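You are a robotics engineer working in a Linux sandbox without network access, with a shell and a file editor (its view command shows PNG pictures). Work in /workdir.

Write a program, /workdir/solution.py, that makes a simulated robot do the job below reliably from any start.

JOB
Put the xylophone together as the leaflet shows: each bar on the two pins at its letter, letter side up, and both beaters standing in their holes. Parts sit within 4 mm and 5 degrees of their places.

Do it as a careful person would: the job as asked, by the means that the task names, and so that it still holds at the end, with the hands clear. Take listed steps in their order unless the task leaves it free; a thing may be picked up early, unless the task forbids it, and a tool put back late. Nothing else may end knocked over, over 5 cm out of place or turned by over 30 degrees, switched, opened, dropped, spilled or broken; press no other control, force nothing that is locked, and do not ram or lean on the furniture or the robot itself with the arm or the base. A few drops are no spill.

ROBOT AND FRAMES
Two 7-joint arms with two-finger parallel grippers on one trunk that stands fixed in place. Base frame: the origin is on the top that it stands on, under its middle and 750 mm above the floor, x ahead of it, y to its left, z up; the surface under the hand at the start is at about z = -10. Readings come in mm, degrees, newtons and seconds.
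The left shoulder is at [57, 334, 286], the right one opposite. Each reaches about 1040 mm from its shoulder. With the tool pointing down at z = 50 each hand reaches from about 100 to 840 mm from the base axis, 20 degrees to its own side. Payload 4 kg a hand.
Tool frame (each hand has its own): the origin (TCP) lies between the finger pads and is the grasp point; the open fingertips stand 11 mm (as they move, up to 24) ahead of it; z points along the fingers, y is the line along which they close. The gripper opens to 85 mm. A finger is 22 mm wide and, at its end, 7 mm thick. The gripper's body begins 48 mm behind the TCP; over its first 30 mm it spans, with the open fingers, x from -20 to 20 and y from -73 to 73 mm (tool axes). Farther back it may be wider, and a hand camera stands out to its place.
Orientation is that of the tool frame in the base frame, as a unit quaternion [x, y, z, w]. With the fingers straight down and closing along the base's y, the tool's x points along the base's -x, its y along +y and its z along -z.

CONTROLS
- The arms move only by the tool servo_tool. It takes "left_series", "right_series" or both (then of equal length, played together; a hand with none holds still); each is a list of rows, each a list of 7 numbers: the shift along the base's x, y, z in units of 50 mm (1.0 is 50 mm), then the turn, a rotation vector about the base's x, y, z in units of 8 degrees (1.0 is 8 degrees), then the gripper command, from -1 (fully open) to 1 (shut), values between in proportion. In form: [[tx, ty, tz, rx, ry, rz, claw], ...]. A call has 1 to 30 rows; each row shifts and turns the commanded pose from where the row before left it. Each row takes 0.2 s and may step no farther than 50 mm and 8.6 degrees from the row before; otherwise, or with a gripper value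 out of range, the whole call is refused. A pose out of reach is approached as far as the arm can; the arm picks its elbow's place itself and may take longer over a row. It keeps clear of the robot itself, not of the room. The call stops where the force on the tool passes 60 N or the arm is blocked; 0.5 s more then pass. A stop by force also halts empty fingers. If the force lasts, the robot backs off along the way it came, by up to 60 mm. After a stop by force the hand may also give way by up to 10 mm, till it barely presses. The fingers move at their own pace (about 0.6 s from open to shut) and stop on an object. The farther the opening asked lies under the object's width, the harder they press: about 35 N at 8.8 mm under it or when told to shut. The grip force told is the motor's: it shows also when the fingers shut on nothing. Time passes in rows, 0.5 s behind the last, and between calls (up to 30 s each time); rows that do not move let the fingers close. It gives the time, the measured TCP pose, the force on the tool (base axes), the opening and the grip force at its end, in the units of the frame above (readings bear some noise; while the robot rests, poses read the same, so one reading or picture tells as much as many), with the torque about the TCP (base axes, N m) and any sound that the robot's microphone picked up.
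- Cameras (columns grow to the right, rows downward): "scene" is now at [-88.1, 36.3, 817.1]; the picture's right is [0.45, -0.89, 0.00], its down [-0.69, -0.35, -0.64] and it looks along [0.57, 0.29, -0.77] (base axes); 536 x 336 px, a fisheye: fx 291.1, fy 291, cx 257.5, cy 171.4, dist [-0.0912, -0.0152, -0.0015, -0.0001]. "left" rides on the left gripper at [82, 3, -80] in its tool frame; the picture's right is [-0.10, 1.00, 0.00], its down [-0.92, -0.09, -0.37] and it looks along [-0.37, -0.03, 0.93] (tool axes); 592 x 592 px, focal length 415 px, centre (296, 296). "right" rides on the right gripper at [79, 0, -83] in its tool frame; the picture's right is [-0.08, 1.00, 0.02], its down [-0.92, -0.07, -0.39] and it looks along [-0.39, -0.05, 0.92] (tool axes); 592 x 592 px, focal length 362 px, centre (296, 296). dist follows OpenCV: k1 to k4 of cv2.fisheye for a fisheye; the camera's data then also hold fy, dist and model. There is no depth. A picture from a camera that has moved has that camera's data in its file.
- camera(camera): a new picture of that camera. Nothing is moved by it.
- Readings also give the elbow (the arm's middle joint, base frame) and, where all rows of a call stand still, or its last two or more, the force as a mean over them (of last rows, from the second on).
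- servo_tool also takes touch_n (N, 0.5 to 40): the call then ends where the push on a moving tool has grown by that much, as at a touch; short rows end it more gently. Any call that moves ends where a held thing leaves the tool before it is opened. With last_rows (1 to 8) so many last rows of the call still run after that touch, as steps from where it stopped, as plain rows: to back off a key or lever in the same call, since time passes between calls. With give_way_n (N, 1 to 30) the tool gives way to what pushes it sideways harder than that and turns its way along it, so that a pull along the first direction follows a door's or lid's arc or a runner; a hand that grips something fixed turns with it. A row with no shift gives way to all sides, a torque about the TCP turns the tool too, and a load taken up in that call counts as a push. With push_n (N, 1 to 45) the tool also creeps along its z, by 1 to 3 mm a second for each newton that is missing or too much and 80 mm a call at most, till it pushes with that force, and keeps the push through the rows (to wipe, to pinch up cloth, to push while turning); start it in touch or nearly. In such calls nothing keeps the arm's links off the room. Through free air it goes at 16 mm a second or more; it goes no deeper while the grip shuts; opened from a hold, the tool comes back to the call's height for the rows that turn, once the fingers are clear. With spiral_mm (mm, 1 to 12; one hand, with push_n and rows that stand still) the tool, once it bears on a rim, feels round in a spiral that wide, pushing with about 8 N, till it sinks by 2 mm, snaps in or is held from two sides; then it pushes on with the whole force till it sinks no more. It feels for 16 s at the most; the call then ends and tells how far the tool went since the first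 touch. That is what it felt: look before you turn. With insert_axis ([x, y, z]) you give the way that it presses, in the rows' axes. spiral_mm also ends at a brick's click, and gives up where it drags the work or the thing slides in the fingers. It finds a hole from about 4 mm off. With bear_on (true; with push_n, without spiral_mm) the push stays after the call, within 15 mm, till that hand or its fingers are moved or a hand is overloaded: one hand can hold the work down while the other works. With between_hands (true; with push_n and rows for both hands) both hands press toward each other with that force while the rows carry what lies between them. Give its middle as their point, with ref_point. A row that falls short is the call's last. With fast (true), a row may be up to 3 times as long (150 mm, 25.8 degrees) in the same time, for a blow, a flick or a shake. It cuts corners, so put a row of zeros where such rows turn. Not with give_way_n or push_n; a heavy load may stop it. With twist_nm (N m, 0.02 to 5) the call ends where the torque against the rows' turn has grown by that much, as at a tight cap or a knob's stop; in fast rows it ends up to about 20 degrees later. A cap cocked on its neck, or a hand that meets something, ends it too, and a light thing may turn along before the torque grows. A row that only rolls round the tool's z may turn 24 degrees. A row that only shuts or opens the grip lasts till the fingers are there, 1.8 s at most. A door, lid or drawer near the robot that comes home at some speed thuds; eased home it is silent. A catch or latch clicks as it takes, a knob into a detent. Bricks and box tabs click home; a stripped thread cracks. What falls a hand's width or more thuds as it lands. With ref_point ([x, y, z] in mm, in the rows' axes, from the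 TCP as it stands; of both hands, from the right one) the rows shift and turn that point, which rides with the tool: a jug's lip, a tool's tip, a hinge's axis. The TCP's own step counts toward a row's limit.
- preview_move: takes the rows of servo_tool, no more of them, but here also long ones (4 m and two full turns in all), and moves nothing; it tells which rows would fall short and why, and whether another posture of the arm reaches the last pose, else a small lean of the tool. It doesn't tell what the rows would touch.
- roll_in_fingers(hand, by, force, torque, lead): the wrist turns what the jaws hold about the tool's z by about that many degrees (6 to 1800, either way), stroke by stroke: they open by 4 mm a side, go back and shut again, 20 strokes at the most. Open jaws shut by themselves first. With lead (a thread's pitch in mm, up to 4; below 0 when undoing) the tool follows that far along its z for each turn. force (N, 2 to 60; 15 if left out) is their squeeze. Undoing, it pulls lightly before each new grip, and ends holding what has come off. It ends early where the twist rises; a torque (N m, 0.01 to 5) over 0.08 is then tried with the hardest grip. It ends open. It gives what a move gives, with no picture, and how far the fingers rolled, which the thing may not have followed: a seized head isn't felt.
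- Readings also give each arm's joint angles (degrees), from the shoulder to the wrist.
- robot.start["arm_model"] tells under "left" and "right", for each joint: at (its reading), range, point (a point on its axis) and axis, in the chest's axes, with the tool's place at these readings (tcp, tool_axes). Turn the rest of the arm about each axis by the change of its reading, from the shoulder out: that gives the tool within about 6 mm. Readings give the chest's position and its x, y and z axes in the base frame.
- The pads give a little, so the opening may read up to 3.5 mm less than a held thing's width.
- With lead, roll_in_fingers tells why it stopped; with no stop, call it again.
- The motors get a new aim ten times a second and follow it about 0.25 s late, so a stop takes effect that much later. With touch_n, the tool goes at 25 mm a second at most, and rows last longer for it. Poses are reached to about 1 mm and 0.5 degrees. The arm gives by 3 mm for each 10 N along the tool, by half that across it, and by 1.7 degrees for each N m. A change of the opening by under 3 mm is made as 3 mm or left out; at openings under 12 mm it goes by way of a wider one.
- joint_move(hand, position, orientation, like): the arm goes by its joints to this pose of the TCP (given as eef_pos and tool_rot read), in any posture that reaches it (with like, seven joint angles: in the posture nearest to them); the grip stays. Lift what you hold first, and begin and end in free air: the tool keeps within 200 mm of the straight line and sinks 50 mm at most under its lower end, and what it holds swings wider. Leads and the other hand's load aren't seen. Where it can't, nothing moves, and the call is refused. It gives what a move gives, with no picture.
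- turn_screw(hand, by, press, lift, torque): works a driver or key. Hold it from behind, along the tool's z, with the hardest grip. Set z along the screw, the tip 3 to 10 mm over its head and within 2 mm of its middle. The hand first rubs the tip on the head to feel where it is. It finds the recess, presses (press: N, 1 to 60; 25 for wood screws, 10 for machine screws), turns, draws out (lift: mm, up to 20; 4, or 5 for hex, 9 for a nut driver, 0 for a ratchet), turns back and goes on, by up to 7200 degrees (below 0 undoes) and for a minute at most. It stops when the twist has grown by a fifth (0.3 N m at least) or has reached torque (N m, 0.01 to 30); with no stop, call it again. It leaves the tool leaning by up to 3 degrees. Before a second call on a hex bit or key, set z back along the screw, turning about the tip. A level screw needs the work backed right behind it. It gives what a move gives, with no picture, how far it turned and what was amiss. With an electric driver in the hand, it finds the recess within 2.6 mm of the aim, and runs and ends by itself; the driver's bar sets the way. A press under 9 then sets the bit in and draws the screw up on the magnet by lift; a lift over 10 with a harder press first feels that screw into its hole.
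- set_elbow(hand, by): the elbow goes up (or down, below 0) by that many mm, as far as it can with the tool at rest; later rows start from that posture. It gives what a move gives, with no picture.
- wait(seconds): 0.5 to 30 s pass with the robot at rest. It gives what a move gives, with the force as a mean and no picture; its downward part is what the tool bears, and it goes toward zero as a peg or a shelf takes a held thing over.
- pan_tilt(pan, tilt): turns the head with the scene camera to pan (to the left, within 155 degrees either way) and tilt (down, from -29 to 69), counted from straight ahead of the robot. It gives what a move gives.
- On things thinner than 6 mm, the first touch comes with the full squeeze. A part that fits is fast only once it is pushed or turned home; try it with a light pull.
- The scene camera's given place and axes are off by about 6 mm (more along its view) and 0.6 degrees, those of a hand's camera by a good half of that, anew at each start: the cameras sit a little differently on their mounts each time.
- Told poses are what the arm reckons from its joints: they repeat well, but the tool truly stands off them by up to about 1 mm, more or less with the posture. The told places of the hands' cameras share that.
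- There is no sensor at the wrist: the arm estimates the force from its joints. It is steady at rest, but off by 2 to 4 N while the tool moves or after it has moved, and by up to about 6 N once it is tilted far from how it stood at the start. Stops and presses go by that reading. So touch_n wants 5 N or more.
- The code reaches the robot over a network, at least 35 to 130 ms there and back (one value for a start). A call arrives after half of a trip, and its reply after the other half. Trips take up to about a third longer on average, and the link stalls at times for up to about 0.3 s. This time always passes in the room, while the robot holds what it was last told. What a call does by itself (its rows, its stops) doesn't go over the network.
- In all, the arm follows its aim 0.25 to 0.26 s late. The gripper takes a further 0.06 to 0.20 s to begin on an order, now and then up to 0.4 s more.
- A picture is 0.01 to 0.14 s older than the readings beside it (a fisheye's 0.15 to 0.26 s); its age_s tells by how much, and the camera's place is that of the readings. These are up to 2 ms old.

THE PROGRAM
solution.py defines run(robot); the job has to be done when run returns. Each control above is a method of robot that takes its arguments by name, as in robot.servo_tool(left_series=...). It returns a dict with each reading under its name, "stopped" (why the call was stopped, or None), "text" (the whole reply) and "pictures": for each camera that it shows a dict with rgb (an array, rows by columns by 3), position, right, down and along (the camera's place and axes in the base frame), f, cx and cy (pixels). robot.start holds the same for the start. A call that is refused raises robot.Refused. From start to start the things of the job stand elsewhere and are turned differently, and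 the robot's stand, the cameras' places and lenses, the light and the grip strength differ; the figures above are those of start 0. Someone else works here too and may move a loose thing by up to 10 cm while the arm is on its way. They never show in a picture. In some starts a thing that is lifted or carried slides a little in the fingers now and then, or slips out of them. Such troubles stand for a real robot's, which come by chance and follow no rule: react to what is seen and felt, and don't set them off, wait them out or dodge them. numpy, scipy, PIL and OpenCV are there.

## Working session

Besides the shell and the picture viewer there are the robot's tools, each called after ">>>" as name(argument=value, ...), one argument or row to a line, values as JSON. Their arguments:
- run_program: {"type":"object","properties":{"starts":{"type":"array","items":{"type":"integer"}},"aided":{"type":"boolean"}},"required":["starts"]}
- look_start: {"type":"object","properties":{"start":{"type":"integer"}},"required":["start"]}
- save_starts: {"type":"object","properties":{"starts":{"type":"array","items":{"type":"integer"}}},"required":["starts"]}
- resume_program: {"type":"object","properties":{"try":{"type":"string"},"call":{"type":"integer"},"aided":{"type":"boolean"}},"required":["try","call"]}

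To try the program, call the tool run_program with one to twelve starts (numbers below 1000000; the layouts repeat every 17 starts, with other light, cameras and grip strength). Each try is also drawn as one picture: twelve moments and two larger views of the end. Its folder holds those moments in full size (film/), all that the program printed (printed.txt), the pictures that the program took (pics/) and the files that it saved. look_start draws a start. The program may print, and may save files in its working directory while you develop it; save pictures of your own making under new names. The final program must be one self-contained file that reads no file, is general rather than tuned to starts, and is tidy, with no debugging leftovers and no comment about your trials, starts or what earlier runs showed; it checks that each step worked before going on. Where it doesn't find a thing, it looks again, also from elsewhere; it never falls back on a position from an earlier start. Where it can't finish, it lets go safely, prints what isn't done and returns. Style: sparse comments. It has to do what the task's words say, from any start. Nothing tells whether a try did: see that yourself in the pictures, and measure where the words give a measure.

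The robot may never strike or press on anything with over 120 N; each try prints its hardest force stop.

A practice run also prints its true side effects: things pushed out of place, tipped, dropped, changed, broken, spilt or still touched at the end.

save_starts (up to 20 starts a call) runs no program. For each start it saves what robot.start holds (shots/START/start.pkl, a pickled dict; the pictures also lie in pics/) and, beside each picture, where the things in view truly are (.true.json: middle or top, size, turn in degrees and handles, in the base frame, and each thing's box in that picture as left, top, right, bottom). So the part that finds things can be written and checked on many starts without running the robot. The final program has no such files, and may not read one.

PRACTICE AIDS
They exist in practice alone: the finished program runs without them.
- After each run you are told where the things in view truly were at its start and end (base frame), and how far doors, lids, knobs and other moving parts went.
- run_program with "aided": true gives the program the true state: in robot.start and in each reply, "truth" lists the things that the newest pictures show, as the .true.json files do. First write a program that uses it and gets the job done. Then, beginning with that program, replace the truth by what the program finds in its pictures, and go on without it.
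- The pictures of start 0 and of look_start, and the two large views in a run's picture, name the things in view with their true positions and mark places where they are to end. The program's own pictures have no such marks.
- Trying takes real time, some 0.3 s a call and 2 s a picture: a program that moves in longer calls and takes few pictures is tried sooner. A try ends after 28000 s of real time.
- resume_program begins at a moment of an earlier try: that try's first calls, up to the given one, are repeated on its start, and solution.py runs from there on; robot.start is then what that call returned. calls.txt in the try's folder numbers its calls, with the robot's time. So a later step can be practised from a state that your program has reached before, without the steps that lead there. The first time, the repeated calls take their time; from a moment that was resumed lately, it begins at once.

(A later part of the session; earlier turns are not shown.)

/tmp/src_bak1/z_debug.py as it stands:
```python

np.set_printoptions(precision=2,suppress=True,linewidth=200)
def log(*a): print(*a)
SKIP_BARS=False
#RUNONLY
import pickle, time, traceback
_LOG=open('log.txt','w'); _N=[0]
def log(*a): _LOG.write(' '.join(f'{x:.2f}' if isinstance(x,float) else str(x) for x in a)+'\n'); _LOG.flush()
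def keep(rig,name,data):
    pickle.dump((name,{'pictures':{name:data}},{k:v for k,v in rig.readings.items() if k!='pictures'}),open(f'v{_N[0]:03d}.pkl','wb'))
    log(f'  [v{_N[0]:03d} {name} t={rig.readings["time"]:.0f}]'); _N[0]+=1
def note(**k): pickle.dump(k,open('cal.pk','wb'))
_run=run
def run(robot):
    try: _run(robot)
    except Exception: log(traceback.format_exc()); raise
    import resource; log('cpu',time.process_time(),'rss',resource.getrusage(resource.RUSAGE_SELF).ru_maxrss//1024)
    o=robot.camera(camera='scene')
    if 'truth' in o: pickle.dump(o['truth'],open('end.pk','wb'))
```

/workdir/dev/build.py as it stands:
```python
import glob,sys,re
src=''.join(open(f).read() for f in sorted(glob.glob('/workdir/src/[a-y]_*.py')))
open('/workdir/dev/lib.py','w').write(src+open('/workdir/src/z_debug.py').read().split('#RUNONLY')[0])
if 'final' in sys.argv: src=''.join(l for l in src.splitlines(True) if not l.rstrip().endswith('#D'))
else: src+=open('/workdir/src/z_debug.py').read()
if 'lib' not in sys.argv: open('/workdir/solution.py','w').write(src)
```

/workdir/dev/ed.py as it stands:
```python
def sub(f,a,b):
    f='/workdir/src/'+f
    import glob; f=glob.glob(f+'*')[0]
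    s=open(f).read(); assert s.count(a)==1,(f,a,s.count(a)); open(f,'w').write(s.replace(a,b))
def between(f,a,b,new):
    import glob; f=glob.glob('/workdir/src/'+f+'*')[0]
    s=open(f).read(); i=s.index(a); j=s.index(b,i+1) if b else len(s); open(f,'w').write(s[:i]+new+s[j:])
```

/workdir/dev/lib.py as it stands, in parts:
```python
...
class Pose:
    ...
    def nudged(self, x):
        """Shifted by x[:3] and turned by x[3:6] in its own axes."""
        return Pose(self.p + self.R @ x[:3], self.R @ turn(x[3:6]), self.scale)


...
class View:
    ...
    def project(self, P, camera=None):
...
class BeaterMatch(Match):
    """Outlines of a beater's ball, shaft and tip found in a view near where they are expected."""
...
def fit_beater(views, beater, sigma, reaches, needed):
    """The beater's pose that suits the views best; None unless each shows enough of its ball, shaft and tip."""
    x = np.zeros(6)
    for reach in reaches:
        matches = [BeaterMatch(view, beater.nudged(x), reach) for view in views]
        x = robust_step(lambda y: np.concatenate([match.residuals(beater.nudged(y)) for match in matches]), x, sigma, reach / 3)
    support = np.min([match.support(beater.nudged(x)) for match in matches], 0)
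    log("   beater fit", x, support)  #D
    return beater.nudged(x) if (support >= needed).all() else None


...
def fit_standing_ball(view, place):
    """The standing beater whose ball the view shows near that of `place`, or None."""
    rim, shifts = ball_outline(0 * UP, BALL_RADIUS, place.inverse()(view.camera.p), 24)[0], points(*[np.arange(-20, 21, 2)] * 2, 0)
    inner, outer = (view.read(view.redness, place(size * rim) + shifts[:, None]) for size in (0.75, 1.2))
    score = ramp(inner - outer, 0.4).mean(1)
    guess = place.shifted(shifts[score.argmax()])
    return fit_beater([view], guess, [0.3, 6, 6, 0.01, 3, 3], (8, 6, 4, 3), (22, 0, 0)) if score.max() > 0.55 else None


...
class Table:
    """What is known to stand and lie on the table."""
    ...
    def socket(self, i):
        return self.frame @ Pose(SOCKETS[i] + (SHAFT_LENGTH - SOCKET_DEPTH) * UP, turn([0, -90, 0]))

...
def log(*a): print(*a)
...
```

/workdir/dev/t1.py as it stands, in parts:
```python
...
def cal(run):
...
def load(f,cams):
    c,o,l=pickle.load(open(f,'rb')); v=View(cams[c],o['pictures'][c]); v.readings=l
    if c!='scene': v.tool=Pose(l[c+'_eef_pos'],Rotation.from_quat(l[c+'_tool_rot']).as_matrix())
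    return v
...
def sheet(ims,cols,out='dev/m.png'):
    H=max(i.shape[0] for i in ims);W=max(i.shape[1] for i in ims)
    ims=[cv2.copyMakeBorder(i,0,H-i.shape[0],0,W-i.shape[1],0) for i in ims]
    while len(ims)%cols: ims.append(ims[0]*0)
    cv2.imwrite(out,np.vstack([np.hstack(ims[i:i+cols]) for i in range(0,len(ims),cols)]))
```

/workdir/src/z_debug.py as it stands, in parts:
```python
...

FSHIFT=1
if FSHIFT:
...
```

```bash
cd /workdir; python3 dev/ev.py 034; grep -h "unlike" runs/034*/log.txt | awk '{print $2}' | sort -n | tail -12 | tr '\n' ' '; sed -i 's/^FSHIFT=1/FSHIFT=0/' src/z_debug.py; python3 dev/build.py
```

```text
034_start67 t=860]  frame moved 1.4 bars<=2.0 beaters [(0.8, 0), (1.0, 0)] nudges | 0 | 3 | 1 3
    BAR D v021 !! belief shifted 33.31 3.74 0.52
    BAR D v024 TROUBLE the frame is not where it was
    BAR D v036 STRAY (([ 213.44, -353.14, 3.94]), ([176.07, 0.09, -0.15]))
    BAR d v071 !! belief shifted 60.27 1.72 -8.36
    BAR d v074 TROUBLE the frame is not where it was
    BAR d v086 STRAY (([ 176.41, -163.92, 4.33]), ([-19.51, -0.52, 0.33]))
    BEATER 2 v113 !! belief shifted 76.59 0.15 8.12
    BEATER 2 v119 TROUBLE its hole is neither seen nor felt
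034_start72 t=959]  frame moved 1.3 bars<=2.1 beaters [(1.3, 0), (1.4, 0)] nudges | 16 16 0> 3 | 12 12 0> 2 | 1 2
    BAR F v032 !! belief shifted 72.61 5.00 7.18
    BAR F v035 TROUBLE the frame is not where it was
    BAR F v044 STRAY (([479.92, 290.59, 1.79]), ([158.18, 0.03, 0.41]))
    BAR f v081 !! belief shifted 40.35 1.42 7.10
    BAR f v084 TROUBLE the frame is not where it was
    BAR f v096 STRAY (([285.48, 86.14, 1.05]), ([ 1.32, -0.07, 0.26]))
    BEATER 2 v115 !! belief shifted 72.49 5.89 -4.76
    BEATER 2 v121 TROUBLE its hole is neither seen nor felt
034_start75 t=980]  frame moved 0.8 bars<=1.8 beaters [(0.9, 0), (0.4, 0)] nudges | 7 8 0> 10 0> 1 | 7 6 0> 11 0> 0 | 0 0
    BAR E v025 !! belief shifted 83.01 2.17 6.03
    BAR E v028 TROUBLE the frame is not where it was
    BAR E v040 STRAY (([ 229.62, -209.55, 6.53]), ([-171.97, -0.02, 0.13]))
    BAR d v073 !! belief shifted 31.39 0.57 2.39
    BAR d v076 TROUBLE the frame is not where it was
    BAR d v087 STRAY (([ 163.09, -423.76, 5.82]), ([147.54, 0.15, 0.37]))
    BEATER 1 v110 !! belief shifted 83.36 3.39 -0.98
    BEATER 1 v116 TROUBLE its hole is neither seen nor felt
    BEATER 1 v124 beater_relayings 1
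1.09 1.12 1.28 1.36 1.56 1.72 22.07 30.34 35.23 53.12 65.38 65.97 
```

>>> run_program(
  starts=[68,71,73],
  aided=true,
)

```text
start 68: the program ran to its end; ended at 678 s after 495 calls; force stops 0; side effects: none; picture: runs/035_start68/film.png
truly, at the start (base frame, mm): xylophone frame middle [284.0, 165.0, 25.0], turned -84.0 degrees; low c note bar middle [161.0, 423.0, -3.0], turned 91.0 degrees; low d note bar middle [234.0, 587.0, -3.0], turned 98.0 degrees; low e note bar middle [258.0, -174.0, -3.0], turned -83.0 degrees; low f note bar middle [283.0, 676.0, -3.0], turned -84.0 degrees; low g note bar middle [231.0, -220.0, -3.0], turned 97.0 degrees; low a note bar middle [285.0, -123.0, -3.0], turned 94.0 degrees; high c note bar middle [401.0, -334.0, -3.0], turned 84.0 degrees; high d note bar middle [294.0, -267.0, -3.0], turned 90.0 degrees; high e note bar middle [336.0, 495.0, -3.0], turned -6.0 degrees; high f note bar middle [505.0, 497.0, -3.0], turned -170.0 degrees; high g note bar middle [232.0, 473.0, -3.0], turned -98.0 degrees; beater middle [433.0, -164.0, 9.0], turned -7.0 degrees; beater middle [477.0, -174.0, 9.0], turned -7.0 degrees; leaflet middle [557.0, 179.0, 123.0], turned -90.0 degrees; beater rest middle [455.0, -169.0, 1.0], turned -97.0 degrees
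truly, at the end (base frame, mm): xylophone frame middle [284.0, 165.0, 25.0], turned -84.0 degrees; low c note bar middle [274.0, 352.0, 39.0], turned 96.0 degrees; low d note bar middle [278.0, 317.0, 39.0], turned 96.0 degrees; low e note bar middle [282.0, 285.0, 39.0], turned -84.0 degrees; low f note bar middle [284.0, 251.0, 39.0], turned -83.0 degrees; low g note bar middle [289.0, 217.0, 39.0], turned 96.0 degrees; low a note bar middle [292.0, 183.0, 39.0], turned 96.0 degrees; low h note bar middle [295.0, 149.0, 39.0], turned 96.0 degrees; high c note bar middle [299.0, 115.0, 39.0], turned 96.0 degrees; high d note bar middle [303.0, 82.0, 39.0], turned 96.0 degrees; high e note bar middle [305.0, 49.0, 39.0], turned -84.0 degrees; high f note bar middle [310.0, 14.0, 39.0], turned 96.0 degrees; high g note bar middle [314.0, -19.0, 39.0], turned -85.0 degrees; beater middle [401.0, 46.0, 99.0], turned -121.0 degrees; beater middle [407.0, -13.0, 99.0], turned 120.0 degrees

start 71: the program ran to its end; ended at 641 s after 482 calls; force stops 0; side effects: none; picture: runs/035_start71/film.png
truly, at the start (base frame, mm): xylophone frame middle [277.0, -99.0, 27.0], turned -75.0 degrees; low c note bar middle [361.0, -593.0, -2.0], turned 108.0 degrees; low d note bar middle [337.0, -426.0, -2.0], turned -87.0 degrees; low e note bar middle [237.0, 255.0, -2.0], turned 77.0 degrees; low f note bar middle [340.0, 432.0, -2.0], turned -88.0 degrees; low g note bar middle [270.0, -475.0, -2.0], turned 92.0 degrees; low a note bar middle [226.0, -547.0, -2.0], turned 102.0 degrees; low h note bar middle [169.0, 203.0, -2.0], turned -87.0 degrees; high c note bar middle [263.0, -383.0, -2.0], turned 102.0 degrees; high d note bar middle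 [240.0, 161.0, -2.0], turned 94.0 degrees; high e note bar middle [253.0, 342.0, -2.0], turned -92.0 degrees; high f note bar middle [376.0, 234.0, -2.0], turned 4.0 degrees; high g note bar middle [550.0, 184.0, -2.0], turned 83.0 degrees; beater middle [515.0, -448.0, 10.0], turned -4.0 degrees; beater middle [561.0, -455.0, 0.0], turned -20.0 degrees; leaflet middle [597.0, -136.0, 114.0], turned -85.0 degrees
truly, at the end (base frame, mm): xylophone frame middle [277.0, -99.0, 27.0], turned -75.0 degrees; low c note bar middle [234.0, 93.0, 42.0], turned 106.0 degrees; low d note bar middle [244.0, 59.0, 42.0], turned -75.0 degrees; low e note bar middle [253.0, 24.0, 42.0], turned 105.0 degrees; low f note bar middle [262.0, -10.0, 42.0], turned -75.0 degrees; low g note bar middle [272.0, -45.0, 42.0], turned 106.0 degrees; low a note bar middle [281.0, -79.0, 42.0], turned 105.0 degrees; low h note bar middle [290.0, -114.0, 42.0], turned -74.0 degrees; high c note bar middle [301.0, -148.0, 42.0], turned 105.0 degrees; high d note bar middle [310.0, -182.0, 42.0], turned -74.0 degrees; high e note bar middle [319.0, -217.0, 42.0], turned -75.0 degrees; high f note bar middle [330.0, -252.0, 42.0], turned -75.0 degrees; high g note bar middle [339.0, -285.0, 42.0], turned 106.0 degrees; beater middle [417.0, -202.0, 105.0], turned 115.0 degrees; beater middle [435.0, -263.0, 105.0], turned 113.0 degrees

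start 73: the program ran to its end; ended at 587 s after 431 calls; force stops 0; side effects: none; picture: runs/035_start73/film.png
truly, at the start (base frame, mm): xylophone frame middle [257.0, -107.0, 32.0], turned -86.0 degrees; low c note bar middle [200.0, 208.0, 6.0], turned 88.0 degrees; low d note bar middle [218.0, -432.0, 6.0], turned -83.0 degrees; low e note bar middle [165.0, -607.0, 6.0], turned 87.0 degrees; low f note bar middle [339.0, 214.0, 6.0], turned -176.0 degrees; low g note bar middle [567.0, 147.0, 6.0], turned 80.0 degrees; low a note bar middle [282.0, -376.0, 6.0], turned 99.0 degrees; low h note bar middle [275.0, -547.0, 6.0], turned -102.0 degrees; high c note bar middle [234.0, -499.0, 6.0], turned 78.0 degrees; high d note bar middle [286.0, 327.0, 6.0], turned 112.0 degrees; high e note bar middle [272.0, 409.0, 6.0], turned 67.0 degrees; high f note bar middle [170.0, 144.0, 6.0], turned 94.0 degrees; high g note bar middle [204.0, 263.0, 6.0], turned 89.0 degrees; beater middle [423.0, -504.0, 18.0], turned 18.0 degrees; beater middle [470.0, -492.0, 8.0], turned -159.0 degrees; leaflet middle [545.0, -149.0, 126.0], turned -71.0 degrees
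truly, at the end (base frame, mm): xylophone frame middle [257.0, -107.0, 32.0], turned -86.0 degrees; low c note bar middle [254.0, 70.0, 46.0], turned 94.0 degrees; low d note bar middle [257.0, 38.0, 46.0], turned -85.0 degrees; low e note bar middle [258.0, 5.0, 46.0], turned 94.0 degrees; low f note bar middle [261.0, -26.0, 46.0], turned 94.0 degrees; low g note bar middle [262.0, -58.0, 46.0], turned 94.0 degrees; low a note bar middle [265.0, -90.0, 46.0], turned 95.0 degrees; low h note bar middle [267.0, -123.0, 46.0], turned -86.0 degrees; high c note bar middle [269.0, -156.0, 46.0], turned 94.0 degrees; high d note bar middle [272.0, -187.0, 46.0], turned 95.0 degrees; high e note bar middle [274.0, -219.0, 46.0], turned 95.0 degrees; high f note bar middle [276.0, -251.0, 46.0], turned 94.0 degrees; high g note bar middle [279.0, -284.0, 46.0], turned 93.0 degrees; beater middle [364.0, -225.0, 103.0], turned 103.0 degrees; beater middle [369.0, -280.0, 103.0], turned 82.0 degrees
```

```bash
cd /workdir; python3 dev/ev.py 035; grep -h "unlike" runs/035*/log.txt | awk '{print $2}' | sort -n | tail -3 | tr '\n' ' '; python3 dev/mg.py 034 035 | cut -c1-220
```

```text
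035_start68 t=672]  frame moved 0.6 bars<=2.3 beaters [(1.4, 0), (1.0, 0)] nudges | 11 11 0> 3 | 1 | 2 0
    BAR C v017 !! 118.70 stopped in row 4 (left hand): the held thing left the tool; the commanded pose is now the 
    BAR C v017 TROUBLE stopped in row 4 (left hand): the held thing left the tool; the commanded pose is now the me
    BAR C v025 STRAY (([160.18, 424.99, -3.08]), ([ 3.62, -0.18, 0.91]))
035_start71 t=636]  frame moved 0.4 bars<=1.7 beaters [(0.4, 0), (1.1, 0)] nudges | - 7 7 0> 7 0> - 6 0> 2 | 12 12 48> - - 1 | 1 1
035_start73 t=582]  frame moved 1.0 bars<=2.0 beaters [(2.3, 1), (2.7, 1)] nudges | 6 6 0> 3 | 3 | 3 3
1.19 1.57 1.82 frame score>.55    n=  14 [0.74 0.75 0.98 1.   1.  ] 034_67v124 035_73v001
leaflet>.5         n=  14 [0.81 0.81 0.92 0.93 0.94] 034_72v089 034_67v124
cal support>70     n=   6 [190.   195.   220.   250.25 252.  ] 035_71v015 035_73v015
scale              n=   6 [ 94.87  94.89  97.47 103.78 105.03] 035_73v015 035_71v015
spacing<1.7        n= 242 [-0.8 -0.3  0.1  0.6  0.9] 034_72v015 034_75v026
lying ball>22      n=  84 [30. 33. 38. 40. 40.] 035_68v089 035_73v088
lying shaft>58     n=  84 [63.   66.15 76.   80.   80.  ] 034_72v117 035_73v079
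rest>.5            n=  46 [0.24 0.39 0.76 0.9  0.95] 034_75v139 035_71v094
gap -4..2          n=  95 [-0.36 -0.35 -0.12  0.14  0.3 ] 035_71v017 035_68v053
pick border>30     n=  79 [ 97. 104. 129. 140. 140.] 035_68v017 035_73v073
pick rims>14       n=  79 [31.  58.8 64.  64.  64. ] 035_68v017 035_73v073
slot sup>15        n= 169 [  0.   26.6  95.  169.2 181. ] 034_75v028 034_67v064
across<3.5         n= 169 [-1.01 -0.67 -0.07  0.58  5.52] 035_73v023 034_67v024
along              n= 169 [-4.   -0.53  0.13  0.72  1.13] 034_67v024 034_75v076
held border>30     n= 169 [ 45.   66.4 100.  118.6 129. ] 034_75v028 035_71v048
held rims>14       n= 169 [51. 57. 63. 64. 64.] 035_68v043 035_73v076
face>.8            n=  72 [0.99 1.   1.   1.   1.  ] 034_72v076 035_73v077
seat border>25     n=  72 [ 61.    87.65 124.   140.   140.  ] 034_72v101 034_75v067
seat rims>12       n=  72 [27.   40.1  50.   57.45 60.  ] 034_72v051 034_75v094
seat off<4.5       n=  72 [0.46 0.49 1.21 2.13 2.96] 035_68v030 034_75v110
recheck<2          n=  15 [0.19 0.24 0.41 0.83 0.86] 035_71v098 034_67v134
recheck sup>16     n=  15 [22.  26.2 37.  39.3 40. ] 034_75v132 035_68v093
socket sup         n=  15 [ 7.   9.8 40.  40.  40. ] 034_67v119 035_73v092
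beater z -3.5..6   n=  15 [-6.42 -6.38  1.53  3.05  3.9 ] 034_67v119 034_75v132
ball sup>22        n=  44 [23.   24.15 39.   40.   40.  ] 035_71v099 035_73v096
ball none          n=   4 [1. 1. 1. 1. 1.] 035_71v086 035_71v102
```

>>> run_program(
  starts=[76,77,78],
  aided=true,
)

```text
start 76: the program ran to its end; ended at 624 s after 454 calls; force stops 0; side effects: none; picture: runs/036_start76/film.png
truly, at the start (base frame, mm): xylophone frame middle [249.0, 89.0, 33.0], turned 83.0 degrees; low c note bar middle [217.0, -430.0, 6.0], turned -69.0 degrees; low d note bar middle [440.0, 512.0, 6.0], turned -90.0 degrees; low e note bar middle [236.0, -344.0, 6.0], turned -90.0 degrees; low f note bar middle [244.0, -290.0, 6.0], turned -95.0 degrees; low g note bar middle [349.0, 459.0, 6.0], turned -103.0 degrees; low a note bar middle [289.0, 345.0, 6.0], turned -98.0 degrees; low h note bar middle [617.0, 287.0, 6.0], turned -128.0 degrees; high c note bar middle [201.0, 543.0, 6.0], turned -69.0 degrees; high d note bar middle [154.0, -183.0, 6.0], turned -87.0 degrees; high e note bar middle [272.0, 395.0, 6.0], turned -96.0 degrees; high f note bar middle [470.0, 389.0, 6.0], turned -178.0 degrees; high g note bar middle [264.0, -240.0, 6.0], turned 91.0 degrees; beater middle [411.0, -313.0, 18.0], turned 23.0 degrees; beater middle [454.0, -300.0, 18.0], turned 23.0 degrees; beater rest middle [432.0, -306.0, 10.0], turned -67.0 degrees
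truly, at the end (base frame, mm): xylophone frame middle [249.0, 89.0, 33.0], turned 83.0 degrees; low c note bar middle [217.0, -94.0, 48.0], turned -97.0 degrees; low d note bar middle [222.0, -60.0, 48.0], turned -97.0 degrees; low e note bar middle [225.0, -27.0, 48.0], turned -98.0 degrees; low f note bar middle [230.0, 6.0, 48.0], turned -97.0 degrees; low g note bar middle [234.0, 40.0, 48.0], turned -97.0 degrees; low a note bar middle [239.0, 74.0, 48.0], turned -97.0 degrees; low h note bar middle [243.0, 107.0, 48.0], turned -98.0 degrees; high c note bar middle [248.0, 141.0, 48.0], turned -97.0 degrees; high d note bar middle [251.0, 173.0, 48.0], turned -96.0 degrees; high e note bar middle [255.0, 207.0, 48.0], turned -98.0 degrees; high f note bar middle [260.0, 240.0, 48.0], turned -98.0 degrees; high g note bar middle [264.0, 274.0, 48.0], turned 83.0 degrees; beater middle [171.0, 290.0, 107.0], turned -30.0 degrees; beater middle [163.0, 229.0, 107.0], turned 149.0 degrees

start 77: the program ran to its end; ended at 819 s after 588 calls; force stops 0; side effects: none; picture: runs/036_start77/film.png
truly, at the start (base frame, mm): xylophone frame middle [264.0, -89.0, 24.0], turned 91.0 degrees; low c note bar middle [354.0, -631.0, -2.0], turned -90.0 degrees; low d note bar middle [189.0, -490.0, -2.0], turned 92.0 degrees; low e note bar middle [286.0, 272.0, -2.0], turned 84.0 degrees; low f note bar middle [288.0, 324.0, -2.0], turned 91.0 degrees; low g note bar middle [230.0, 161.0, -2.0], turned -85.0 degrees; low a note bar middle [241.0, 217.0, -2.0], turned 92.0 degrees; low h note bar middle [217.0, -550.0, -2.0], turned 82.0 degrees; high c note bar middle [236.0, 404.0, -2.0], turned 107.0 degrees; high d note bar middle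 [372.0, -324.0, -2.0], turned -73.0 degrees; high e note bar middle [284.0, -427.0, -2.0], turned 93.0 degrees; high f note bar middle [422.0, 148.0, -2.0], turned 18.0 degrees; high g note bar middle [566.0, 239.0, -2.0], turned 130.0 degrees; beater middle [435.0, -465.0, 9.0], turned 4.0 degrees; beater middle [477.0, -466.0, 9.0], turned 4.0 degrees; leaflet middle [593.0, -119.0, 123.0], turned -98.0 degrees
truly, at the end (base frame, mm): xylophone frame middle [264.0, -89.0, 24.0], turned 91.0 degrees; low c note bar middle [260.0, -263.0, 37.0], turned -89.0 degrees; low d note bar middle [258.0, -232.0, 37.0], turned 91.0 degrees; low e note bar middle [257.0, -200.0, 37.0], turned 91.0 degrees; low f note bar middle [257.0, -168.0, 37.0], turned 91.0 degrees; low g note bar middle [257.0, -137.0, 37.0], turned -88.0 degrees; low a note bar middle [257.0, -106.0, 37.0], turned 91.0 degrees; low h note bar middle [255.0, -75.0, 37.0], turned 91.0 degrees; high c note bar middle [254.0, -42.0, 37.0], turned 92.0 degrees; high d note bar middle [253.0, -10.0, 37.0], turned -89.0 degrees; high e note bar middle [254.0, 20.0, 37.0], turned 92.0 degrees; high f note bar middle [253.0, 53.0, 37.0], turned 92.0 degrees; high g note bar middle [252.0, 83.0, 37.0], turned 90.0 degrees; beater middle [165.0, 85.0, 93.0], turned -7.0 degrees; beater middle [166.0, 29.0, 93.0], turned 154.0 degrees

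start 78: the program ran to its end; ended at 818 s after 588 calls; force stops 0; side effects: none; picture: runs/036_start78/film.png
truly, at the start (base frame, mm): xylophone frame middle [296.0, 142.0, 25.0], turned -86.0 degrees; low c note bar middle [119.0, 551.0, -2.0], turned -80.0 degrees; low d note bar middle [174.0, -397.0, -2.0], turned -88.0 degrees; low e note bar middle [187.0, 404.0, -2.0], turned 99.0 degrees; low f note bar middle [276.0, -128.0, -2.0], turned -80.0 degrees; low g note bar middle [284.0, -306.0, -2.0], turned 96.0 degrees; low a note bar middle [229.0, 505.0, -2.0], turned 90.0 degrees; low h note bar middle [382.0, 437.0, -2.0], turned -51.0 degrees; high c note bar middle [291.0, -180.0, -2.0], turned 98.0 degrees; high d note bar middle [106.0, -211.0, -2.0], turned 76.0 degrees; high e note bar middle [219.0, 458.0, -2.0], turned -84.0 degrees; high f note bar middle [527.0, 535.0, -2.0], turned 145.0 degrees; high g note bar middle [126.0, 643.0, -2.0], turned -99.0 degrees; beater middle [435.0, -193.0, 10.0], turned -12.0 degrees; beater middle [477.0, -206.0, 10.0], turned 168.0 degrees; leaflet middle [589.0, 164.0, 126.0], turned -92.0 degrees
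truly, at the end (base frame, mm): xylophone frame middle [296.0, 142.0, 25.0], turned -86.0 degrees; low c note bar middle [292.0, 321.0, 38.0], turned -86.0 degrees; low d note bar middle [295.0, 289.0, 38.0], turned -86.0 degrees; low e note bar middle [296.0, 256.0, 38.0], turned 94.0 degrees; low f note bar middle [299.0, 223.0, 38.0], turned -85.0 degrees; low g note bar middle [301.0, 191.0, 38.0], turned 94.0 degrees; low a note bar middle [304.0, 160.0, 38.0], turned 94.0 degrees; low h note bar middle [306.0, 127.0, 38.0], turned -86.0 degrees; high c note bar middle [309.0, 94.0, 38.0], turned 93.0 degrees; high d note bar middle [311.0, 62.0, 38.0], turned -86.0 degrees; high e note bar middle [314.0, 29.0, 38.0], turned -86.0 degrees; high f note bar middle [316.0, -3.0, 38.0], turned 94.0 degrees; high g note bar middle [318.0, -34.0, 38.0], turned -86.0 degrees; beater middle [403.0, 27.0, 96.0], turned -122.0 degrees; beater middle [408.0, -31.0, 96.0], turned 115.0 degrees
```

```bash
cd /workdir && python3 dev/ev.py 036; grep -h "unlike" runs/036*/log.txt | awk '{print $2}' | sort -n | tail -3 | tr '\n' ' '; python3 dev/mg.py 036 | grep "ball\|lying\|recheck"| cut -c1-220; cat > dev/t40.py <<'E'
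import sys; sys.path.insert(0,'dev')
from t1 import *
run='runs/035_start71'; F,c,L=cal(run); tb=Table(F,L); ims=[]
for n in (86,99,102):
    v=load(f'{run}/v{n:03d}.pkl',c)
    s=min((0,1),key=lambda i:np.linalg.norm(v.project(tb.socket(i).p)-[296,252])); pl=tb.socket(s); print(n,fit_standing_ball(v,pl) is not None)
    x,y=v.project(pl.p).astype(int); box=np.s_[y-60:y+60,x-60:x+60]
    a=cv2.resize(v.rgb[box][...,::-1].astype(np.uint8),(360,360),interpolation=cv2.INTER_CUBIC); r=cv2.resize(np.clip(v.redness[box]*160+20,0,255).astype(np.uint8),(360,360))
    ims.append(np.vstack([a,np.dstack([r]*3)]))
sheet(ims,3)
E
python3 dev/t40.py
```

```text
036_start76 t=619]  frame moved 0.8 bars<=1.3 beaters [(1.7, 0), (1.6, 0)] nudges | 15 15 6> 2 | 3 | 2 1
036_start77 t=814]  frame moved 1.5 bars<=1.8 beaters [(0.5, 0), (0.7, 0)] nudges | 14 15 0> 2 | 12 12 0> 7 0> 13 0> 5 0> 1 | 1 0
    BAR E v026 TROUBLE it is not between the jaws
    BAR E v034 STRAY (([208.83, 289.94, -2.18]), ([-6.25, 0.06, -0.13]))
    BAR f v078 !! 443.40 stopped in row 1 (left hand): the held thing left the tool; the commanded pose is now the 
    BAR f v078 TROUBLE stopped in row 1 (left hand): the held thing left the tool; the commanded pose is now the me
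    BAR f v086 STRAY (([420.83, 148.4 , -2.29]), ([109.11, -0.05, -0.63]))
036_start78 t=810]  frame moved 0.8 bars<=2.0 beaters [(1.6, 0), (1.1, 0)] nudges | 3 | 1 | 2 2
    BAR D v020 bar_relayings
    BAR D v025 !! 183.10 stopped in row 3 (right hand): the held thing left the tool; the commanded pose is now the
    BAR D v025 TROUBLE stopped in row 3 (right hand): the held thing left the tool; the commanded pose is now the m
    BAR D v033 STRAY (([ 482.14, -337.17, -3.06]), ([0.68, 0.02, 1.28]))
    BAR E v040 TROUBLE it is not between the jaws
    BAR E v048 STRAY (([204.46, 379.36, -1.62]), ([-172.18, 0.09, 1.19]))
    BAR G v061 !! 385.50 stopped in row 6 (left hand): the held thing left the tool; the commanded pose is now the 
    BAR G v061 TROUBLE stopped in row 6 (left hand): the held thing left the tool; the commanded pose is now the me
    BAR G v069 STRAY (([ 285.48, -297.59, -2.62]), ([ 8.99, -0.12, 0.13]))
1.70 2.36 2.54 lying ball>22      n=  32 [34. 35. 38. 40. 40.] 036_77v098 036_78v112
lying shaft>58     n=  32 [60. 73. 77. 80. 80.] 036_77v098 036_78v119
recheck<2          n=   6 [0.21 0.21 0.41 1.03 1.19] 036_76v083 036_77v102
recheck sup>16     n=   6 [33.  33.5 37.5 40.  40. ] 036_78v123 036_78v116
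ball sup>22        n=  21 [36. 38. 40. 40. 40.] 036_76v084 036_78v128
   beater fit [ 0.02  1.46  0.33  0.   -2.16 -0.87] [15 33 14]
86 False
   beater fit [ 0.02  2.32 -0.09 -0.   -2.29  2.89] [23 23  7]
99 True
   beater fit [ 0.01  1.28  0.28  0.   -2.03 -0.17] [14 35 15]
102 False
```

View /workdir/dev/m.png

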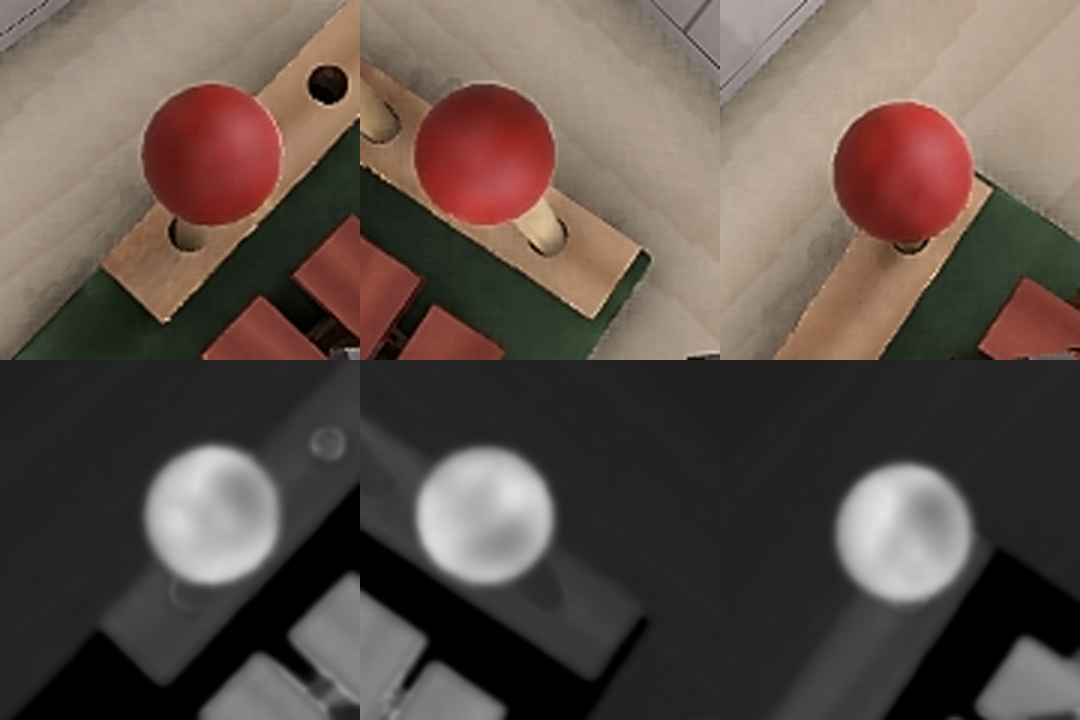

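```bash
cd /workdir && cp dev/lib.py dev/lib_old.py && python3 - <<'E'
import sys; sys.path.insert(0,'dev')
from ed import *
sub('e_','''        matches = [BeaterMatch(view, beater.nudged(x), reach) for view in views]
''','''        matches = [BeaterMatch(view, beater.nudged(x), reach) for view in views]
        for match in matches:
            del match.groups[len(needed):]
''')
sub('e_','''"""The beater's pose that suits the views best; None unless each shows enough of its ball, shaft and tip."""''','''"""The pose that suits the views best; None unless each shows what is needed of ball, shaft and tip, or of the ball alone."""''')
sub('e_','[0.3, 6, 6, 0.01, 3, 3], (8, 6, 4, 3), (22, 0, 0))','[0.3, 6, 6, 0.01, 0.01, 0.01], (8, 6, 4, 3), [22])')
E
python3 dev/build.py; cat > dev/t41.py <<'E'
import sys; sys.path.insert(0,'dev')
from t1 import *
import lib_old
S=[]
lib.log=lambda *a:S.append(a); lib_old.log=lambda *a:0
def one(run):
    F,c,L=cal(run); tb=Table(F,L); out=[]
    for l in open(run+'/log.txt'):
        if l.startswith('  [v'): n=l[3:7]
        if l.startswith('   ball'):
            v=load(f'{run}/{n}.pkl',c); s=min((0,1),key=lambda i:np.linalg.norm(v.project(tb.socket(i).p)-[296,252])); pl=tb.socket(s)
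            a=lib_old.fit_standing_ball(v,pl); b=fit_standing_ball(v,pl)
            out.append((run[5:]+n,a is not None,b is not None,float(np.linalg.norm(a.p-b.p)) if a and b else 0,int(S[-1][-1][0])))
    return out
from multiprocessing import Pool
R=sum(Pool(4).map(one,sorted(glob.glob('runs/02[6-9]_*')+glob.glob('runs/03[4-6]_*'))),[])
print(len(R),'old none',sum(not r[1] for r in R),'new none',[r[0] for r in R if not r[2]],'diff',np.percentile([r[3] for r in R],[50,90,100]),'support',np.percentile([r[4] for r in R if r[2]],[0,5,50]))
E
python3 dev/t41.py
```

```text
171 old none 13 new none ['027_start59v156', '027_start59v157', '027_start59v158', '027_start59v159', '028_start64v108', '028_start64v113', '036_start76v085', '036_start76v086'] diff [0.04 0.15 0.72] support [24. 35. 39.]
```

>>> run_program(
  starts=[79,81,84],
  aided=true,
)

```text
start 79: the program ran to its end; ended at 782 s after 593 calls; force stops 0; side effects: none; picture: runs/037_start79/film.png
truly, at the start (base frame, mm): xylophone frame middle [337.0, -127.0, 22.0], turned -94.0 degrees; low c note bar middle [279.0, 249.0, -3.0], turned -94.0 degrees; low d note bar middle [122.0, 157.0, -3.0], turned 108.0 degrees; low e note bar middle [475.0, 198.0, -3.0], turned 161.0 degrees; low f note bar middle [423.0, 340.0, -3.0], turned 123.0 degrees; low g note bar middle [426.0, 203.0, -3.0], turned 163.0 degrees; low a note bar middle [233.0, -436.0, -3.0], turned -96.0 degrees; low h note bar middle [216.0, 322.0, -3.0], turned 84.0 degrees; high c note bar middle [308.0, -627.0, -3.0], turned -86.0 degrees; high d note bar middle [224.0, -537.0, -3.0], turned -106.0 degrees; high e note bar middle [305.0, 168.0, -3.0], turned -88.0 degrees; high f note bar middle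 [302.0, -489.0, -3.0], turned 78.0 degrees; high g note bar middle [211.0, -361.0, -3.0], turned 81.0 degrees; beater middle [446.0, -475.0, 5.0], turned -74.0 degrees; beater middle [475.0, -507.0, 3.0], turned 177.0 degrees; leaflet middle [629.0, -63.0, 127.0], turned -89.0 degrees
truly, at the end (base frame, mm): xylophone frame middle [337.0, -127.0, 22.0], turned -94.0 degrees; low c note bar middle [358.0, 46.0, 36.0], turned -94.0 degrees; low d note bar middle [356.0, 14.0, 36.0], turned 86.0 degrees; low e note bar middle [354.0, -17.0, 36.0], turned 86.0 degrees; low f note bar middle [351.0, -48.0, 36.0], turned 85.0 degrees; low g note bar middle [348.0, -80.0, 36.0], turned 86.0 degrees; low a note bar middle [346.0, -111.0, 36.0], turned -94.0 degrees; low h note bar middle [344.0, -143.0, 36.0], turned 85.0 degrees; high c note bar middle [342.0, -175.0, 36.0], turned -94.0 degrees; high d note bar middle [339.0, -207.0, 36.0], turned -94.0 degrees; high e note bar middle [336.0, -237.0, 36.0], turned -93.0 degrees; high f note bar middle [334.0, -269.0, 36.0], turned 86.0 degrees; high g note bar middle [332.0, -301.0, 36.0], turned -95.0 degrees; beater middle [418.0, -311.0, 92.0], turned -68.0 degrees; beater middle [423.0, -254.0, 92.0], turned -103.0 degrees

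start 81: the program ran to its end; ended at 835 s after 525 calls; force stops 0; side effects: none; picture: runs/037_start81/film.png
truly, at the start (base frame, mm): xylophone frame middle [276.0, -140.0, 28.0], turned 84.0 degrees; low c note bar middle [512.0, 344.0, -2.0], turned -111.0 degrees; low d note bar middle [192.0, -566.0, -2.0], turned 87.0 degrees; low e note bar middle [228.0, -393.0, -2.0], turned 86.0 degrees; low f note bar middle [132.0, -443.0, -2.0], turned 84.0 degrees; low g note bar middle [122.0, -495.0, -2.0], turned -97.0 degrees; low a note bar middle [367.0, 297.0, -2.0], turned -80.0 degrees; low h note bar middle [273.0, 137.0, -2.0], turned -100.0 degrees; high c note bar middle [332.0, 183.0, -2.0], turned 83.0 degrees; high d note bar middle [159.0, -656.0, -2.0], turned 82.0 degrees; high e note bar middle [586.0, 112.0, -2.0], turned -147.0 degrees; high f note bar middle [461.0, 185.0, -2.0], turned 16.0 degrees; high g note bar middle [293.0, 234.0, -2.0], turned 85.0 degrees; beater middle [426.0, -504.0, 0.0], turned -155.0 degrees; beater middle [476.0, -501.0, 11.0], turned 9.0 degrees; leaflet middle [602.0, -187.0, 122.0], turned -94.0 degrees
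truly, at the end (base frame, mm): xylophone frame middle [276.0, -140.0, 28.0], turned 84.0 degrees; low c note bar middle [246.0, -337.0, 43.0], turned -96.0 degrees; low d note bar middle [251.0, -301.0, 43.0], turned 84.0 degrees; low e note bar middle [254.0, -266.0, 43.0], turned 84.0 degrees; low f note bar middle [257.0, -230.0, 43.0], turned 84.0 degrees; low g note bar middle [85.0, -409.0, -2.0], turned -99.0 degrees; low a note bar middle [266.0, -157.0, 43.0], turned -96.0 degrees; low h note bar middle [269.0, -121.0, 43.0], turned -96.0 degrees; high c note bar middle [273.0, -84.0, 43.0], turned 84.0 degrees; high d note bar middle [277.0, -49.0, 43.0], turned 83.0 degrees; high e note bar middle [281.0, -13.0, 43.0], turned -96.0 degrees; high f note bar middle [283.0, 23.0, 43.0], turned 85.0 degrees; high g note bar middle [288.0, 59.0, 43.0], turned 85.0 degrees; beater middle [181.0, 8.0, 107.0], turned -15.0 degrees; beater middle [187.0, 72.0, 107.0], turned 170.0 degrees
Not done: bar G (no hand can take it).

start 84: the program ran to its end; ended at 632 s after 441 calls; force stops 0; side effects: none; picture: runs/037_start84/film.png
truly, at the start (base frame, mm): xylophone frame middle [291.0, 90.0, 31.0], turned -90.0 degrees; low c note bar middle [397.0, 502.0, 5.0], turned 79.0 degrees; low d note bar middle [213.0, -353.0, 5.0], turned -94.0 degrees; low e note bar middle [303.0, -438.0, 5.0], turned 115.0 degrees; low f note bar middle [329.0, 578.0, 5.0], turned 71.0 degrees; low g note bar middle [210.0, -230.0, 5.0], turned -91.0 degrees; low a note bar middle [307.0, 387.0, 5.0], turned 89.0 degrees; low h note bar middle [612.0, 356.0, 5.0], turned 84.0 degrees; high c note bar middle [208.0, -301.0, 5.0], turned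 -89.0 degrees; high d note bar middle [175.0, -164.0, 5.0], turned -110.0 degrees; high e note bar middle [195.0, 440.0, 5.0], turned 111.0 degrees; high f note bar middle [427.0, 377.0, 5.0], turned -14.0 degrees; high g note bar middle [232.0, 338.0, 5.0], turned -92.0 degrees; beater middle [374.0, -238.0, 16.0], turned -12.0 degrees; beater middle [416.0, -251.0, 16.0], turned 168.0 degrees; leaflet middle [578.0, -42.0, 136.0], turned -91.0 degrees
truly, at the end (base frame, mm): xylophone frame middle [291.0, 90.0, 31.0], turned -90.0 degrees; low c note bar middle [298.0, 266.0, 45.0], turned 91.0 degrees; low d note bar middle [298.0, 235.0, 45.0], turned -89.0 degrees; low e note bar middle [299.0, 203.0, 45.0], turned 91.0 degrees; low f note bar middle [299.0, 171.0, 45.0], turned 90.0 degrees; low g note bar middle [298.0, 138.0, 45.0], turned -89.0 degrees; low a note bar middle [299.0, 106.0, 45.0], turned 90.0 degrees; low h note bar middle [299.0, 74.0, 45.0], turned 89.0 degrees; high c note bar middle [299.0, 41.0, 45.0], turned -89.0 degrees; high d note bar middle [300.0, 8.0, 45.0], turned -90.0 degrees; high e note bar middle [300.0, -22.0, 45.0], turned 90.0 degrees; high f note bar middle [300.0, -55.0, 45.0], turned -90.0 degrees; high g note bar middle [300.0, -88.0, 45.0], turned -89.0 degrees; beater middle [388.0, -32.0, 102.0], turned 82.0 degrees; beater middle [389.0, -89.0, 102.0], turned 97.0 degrees
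```

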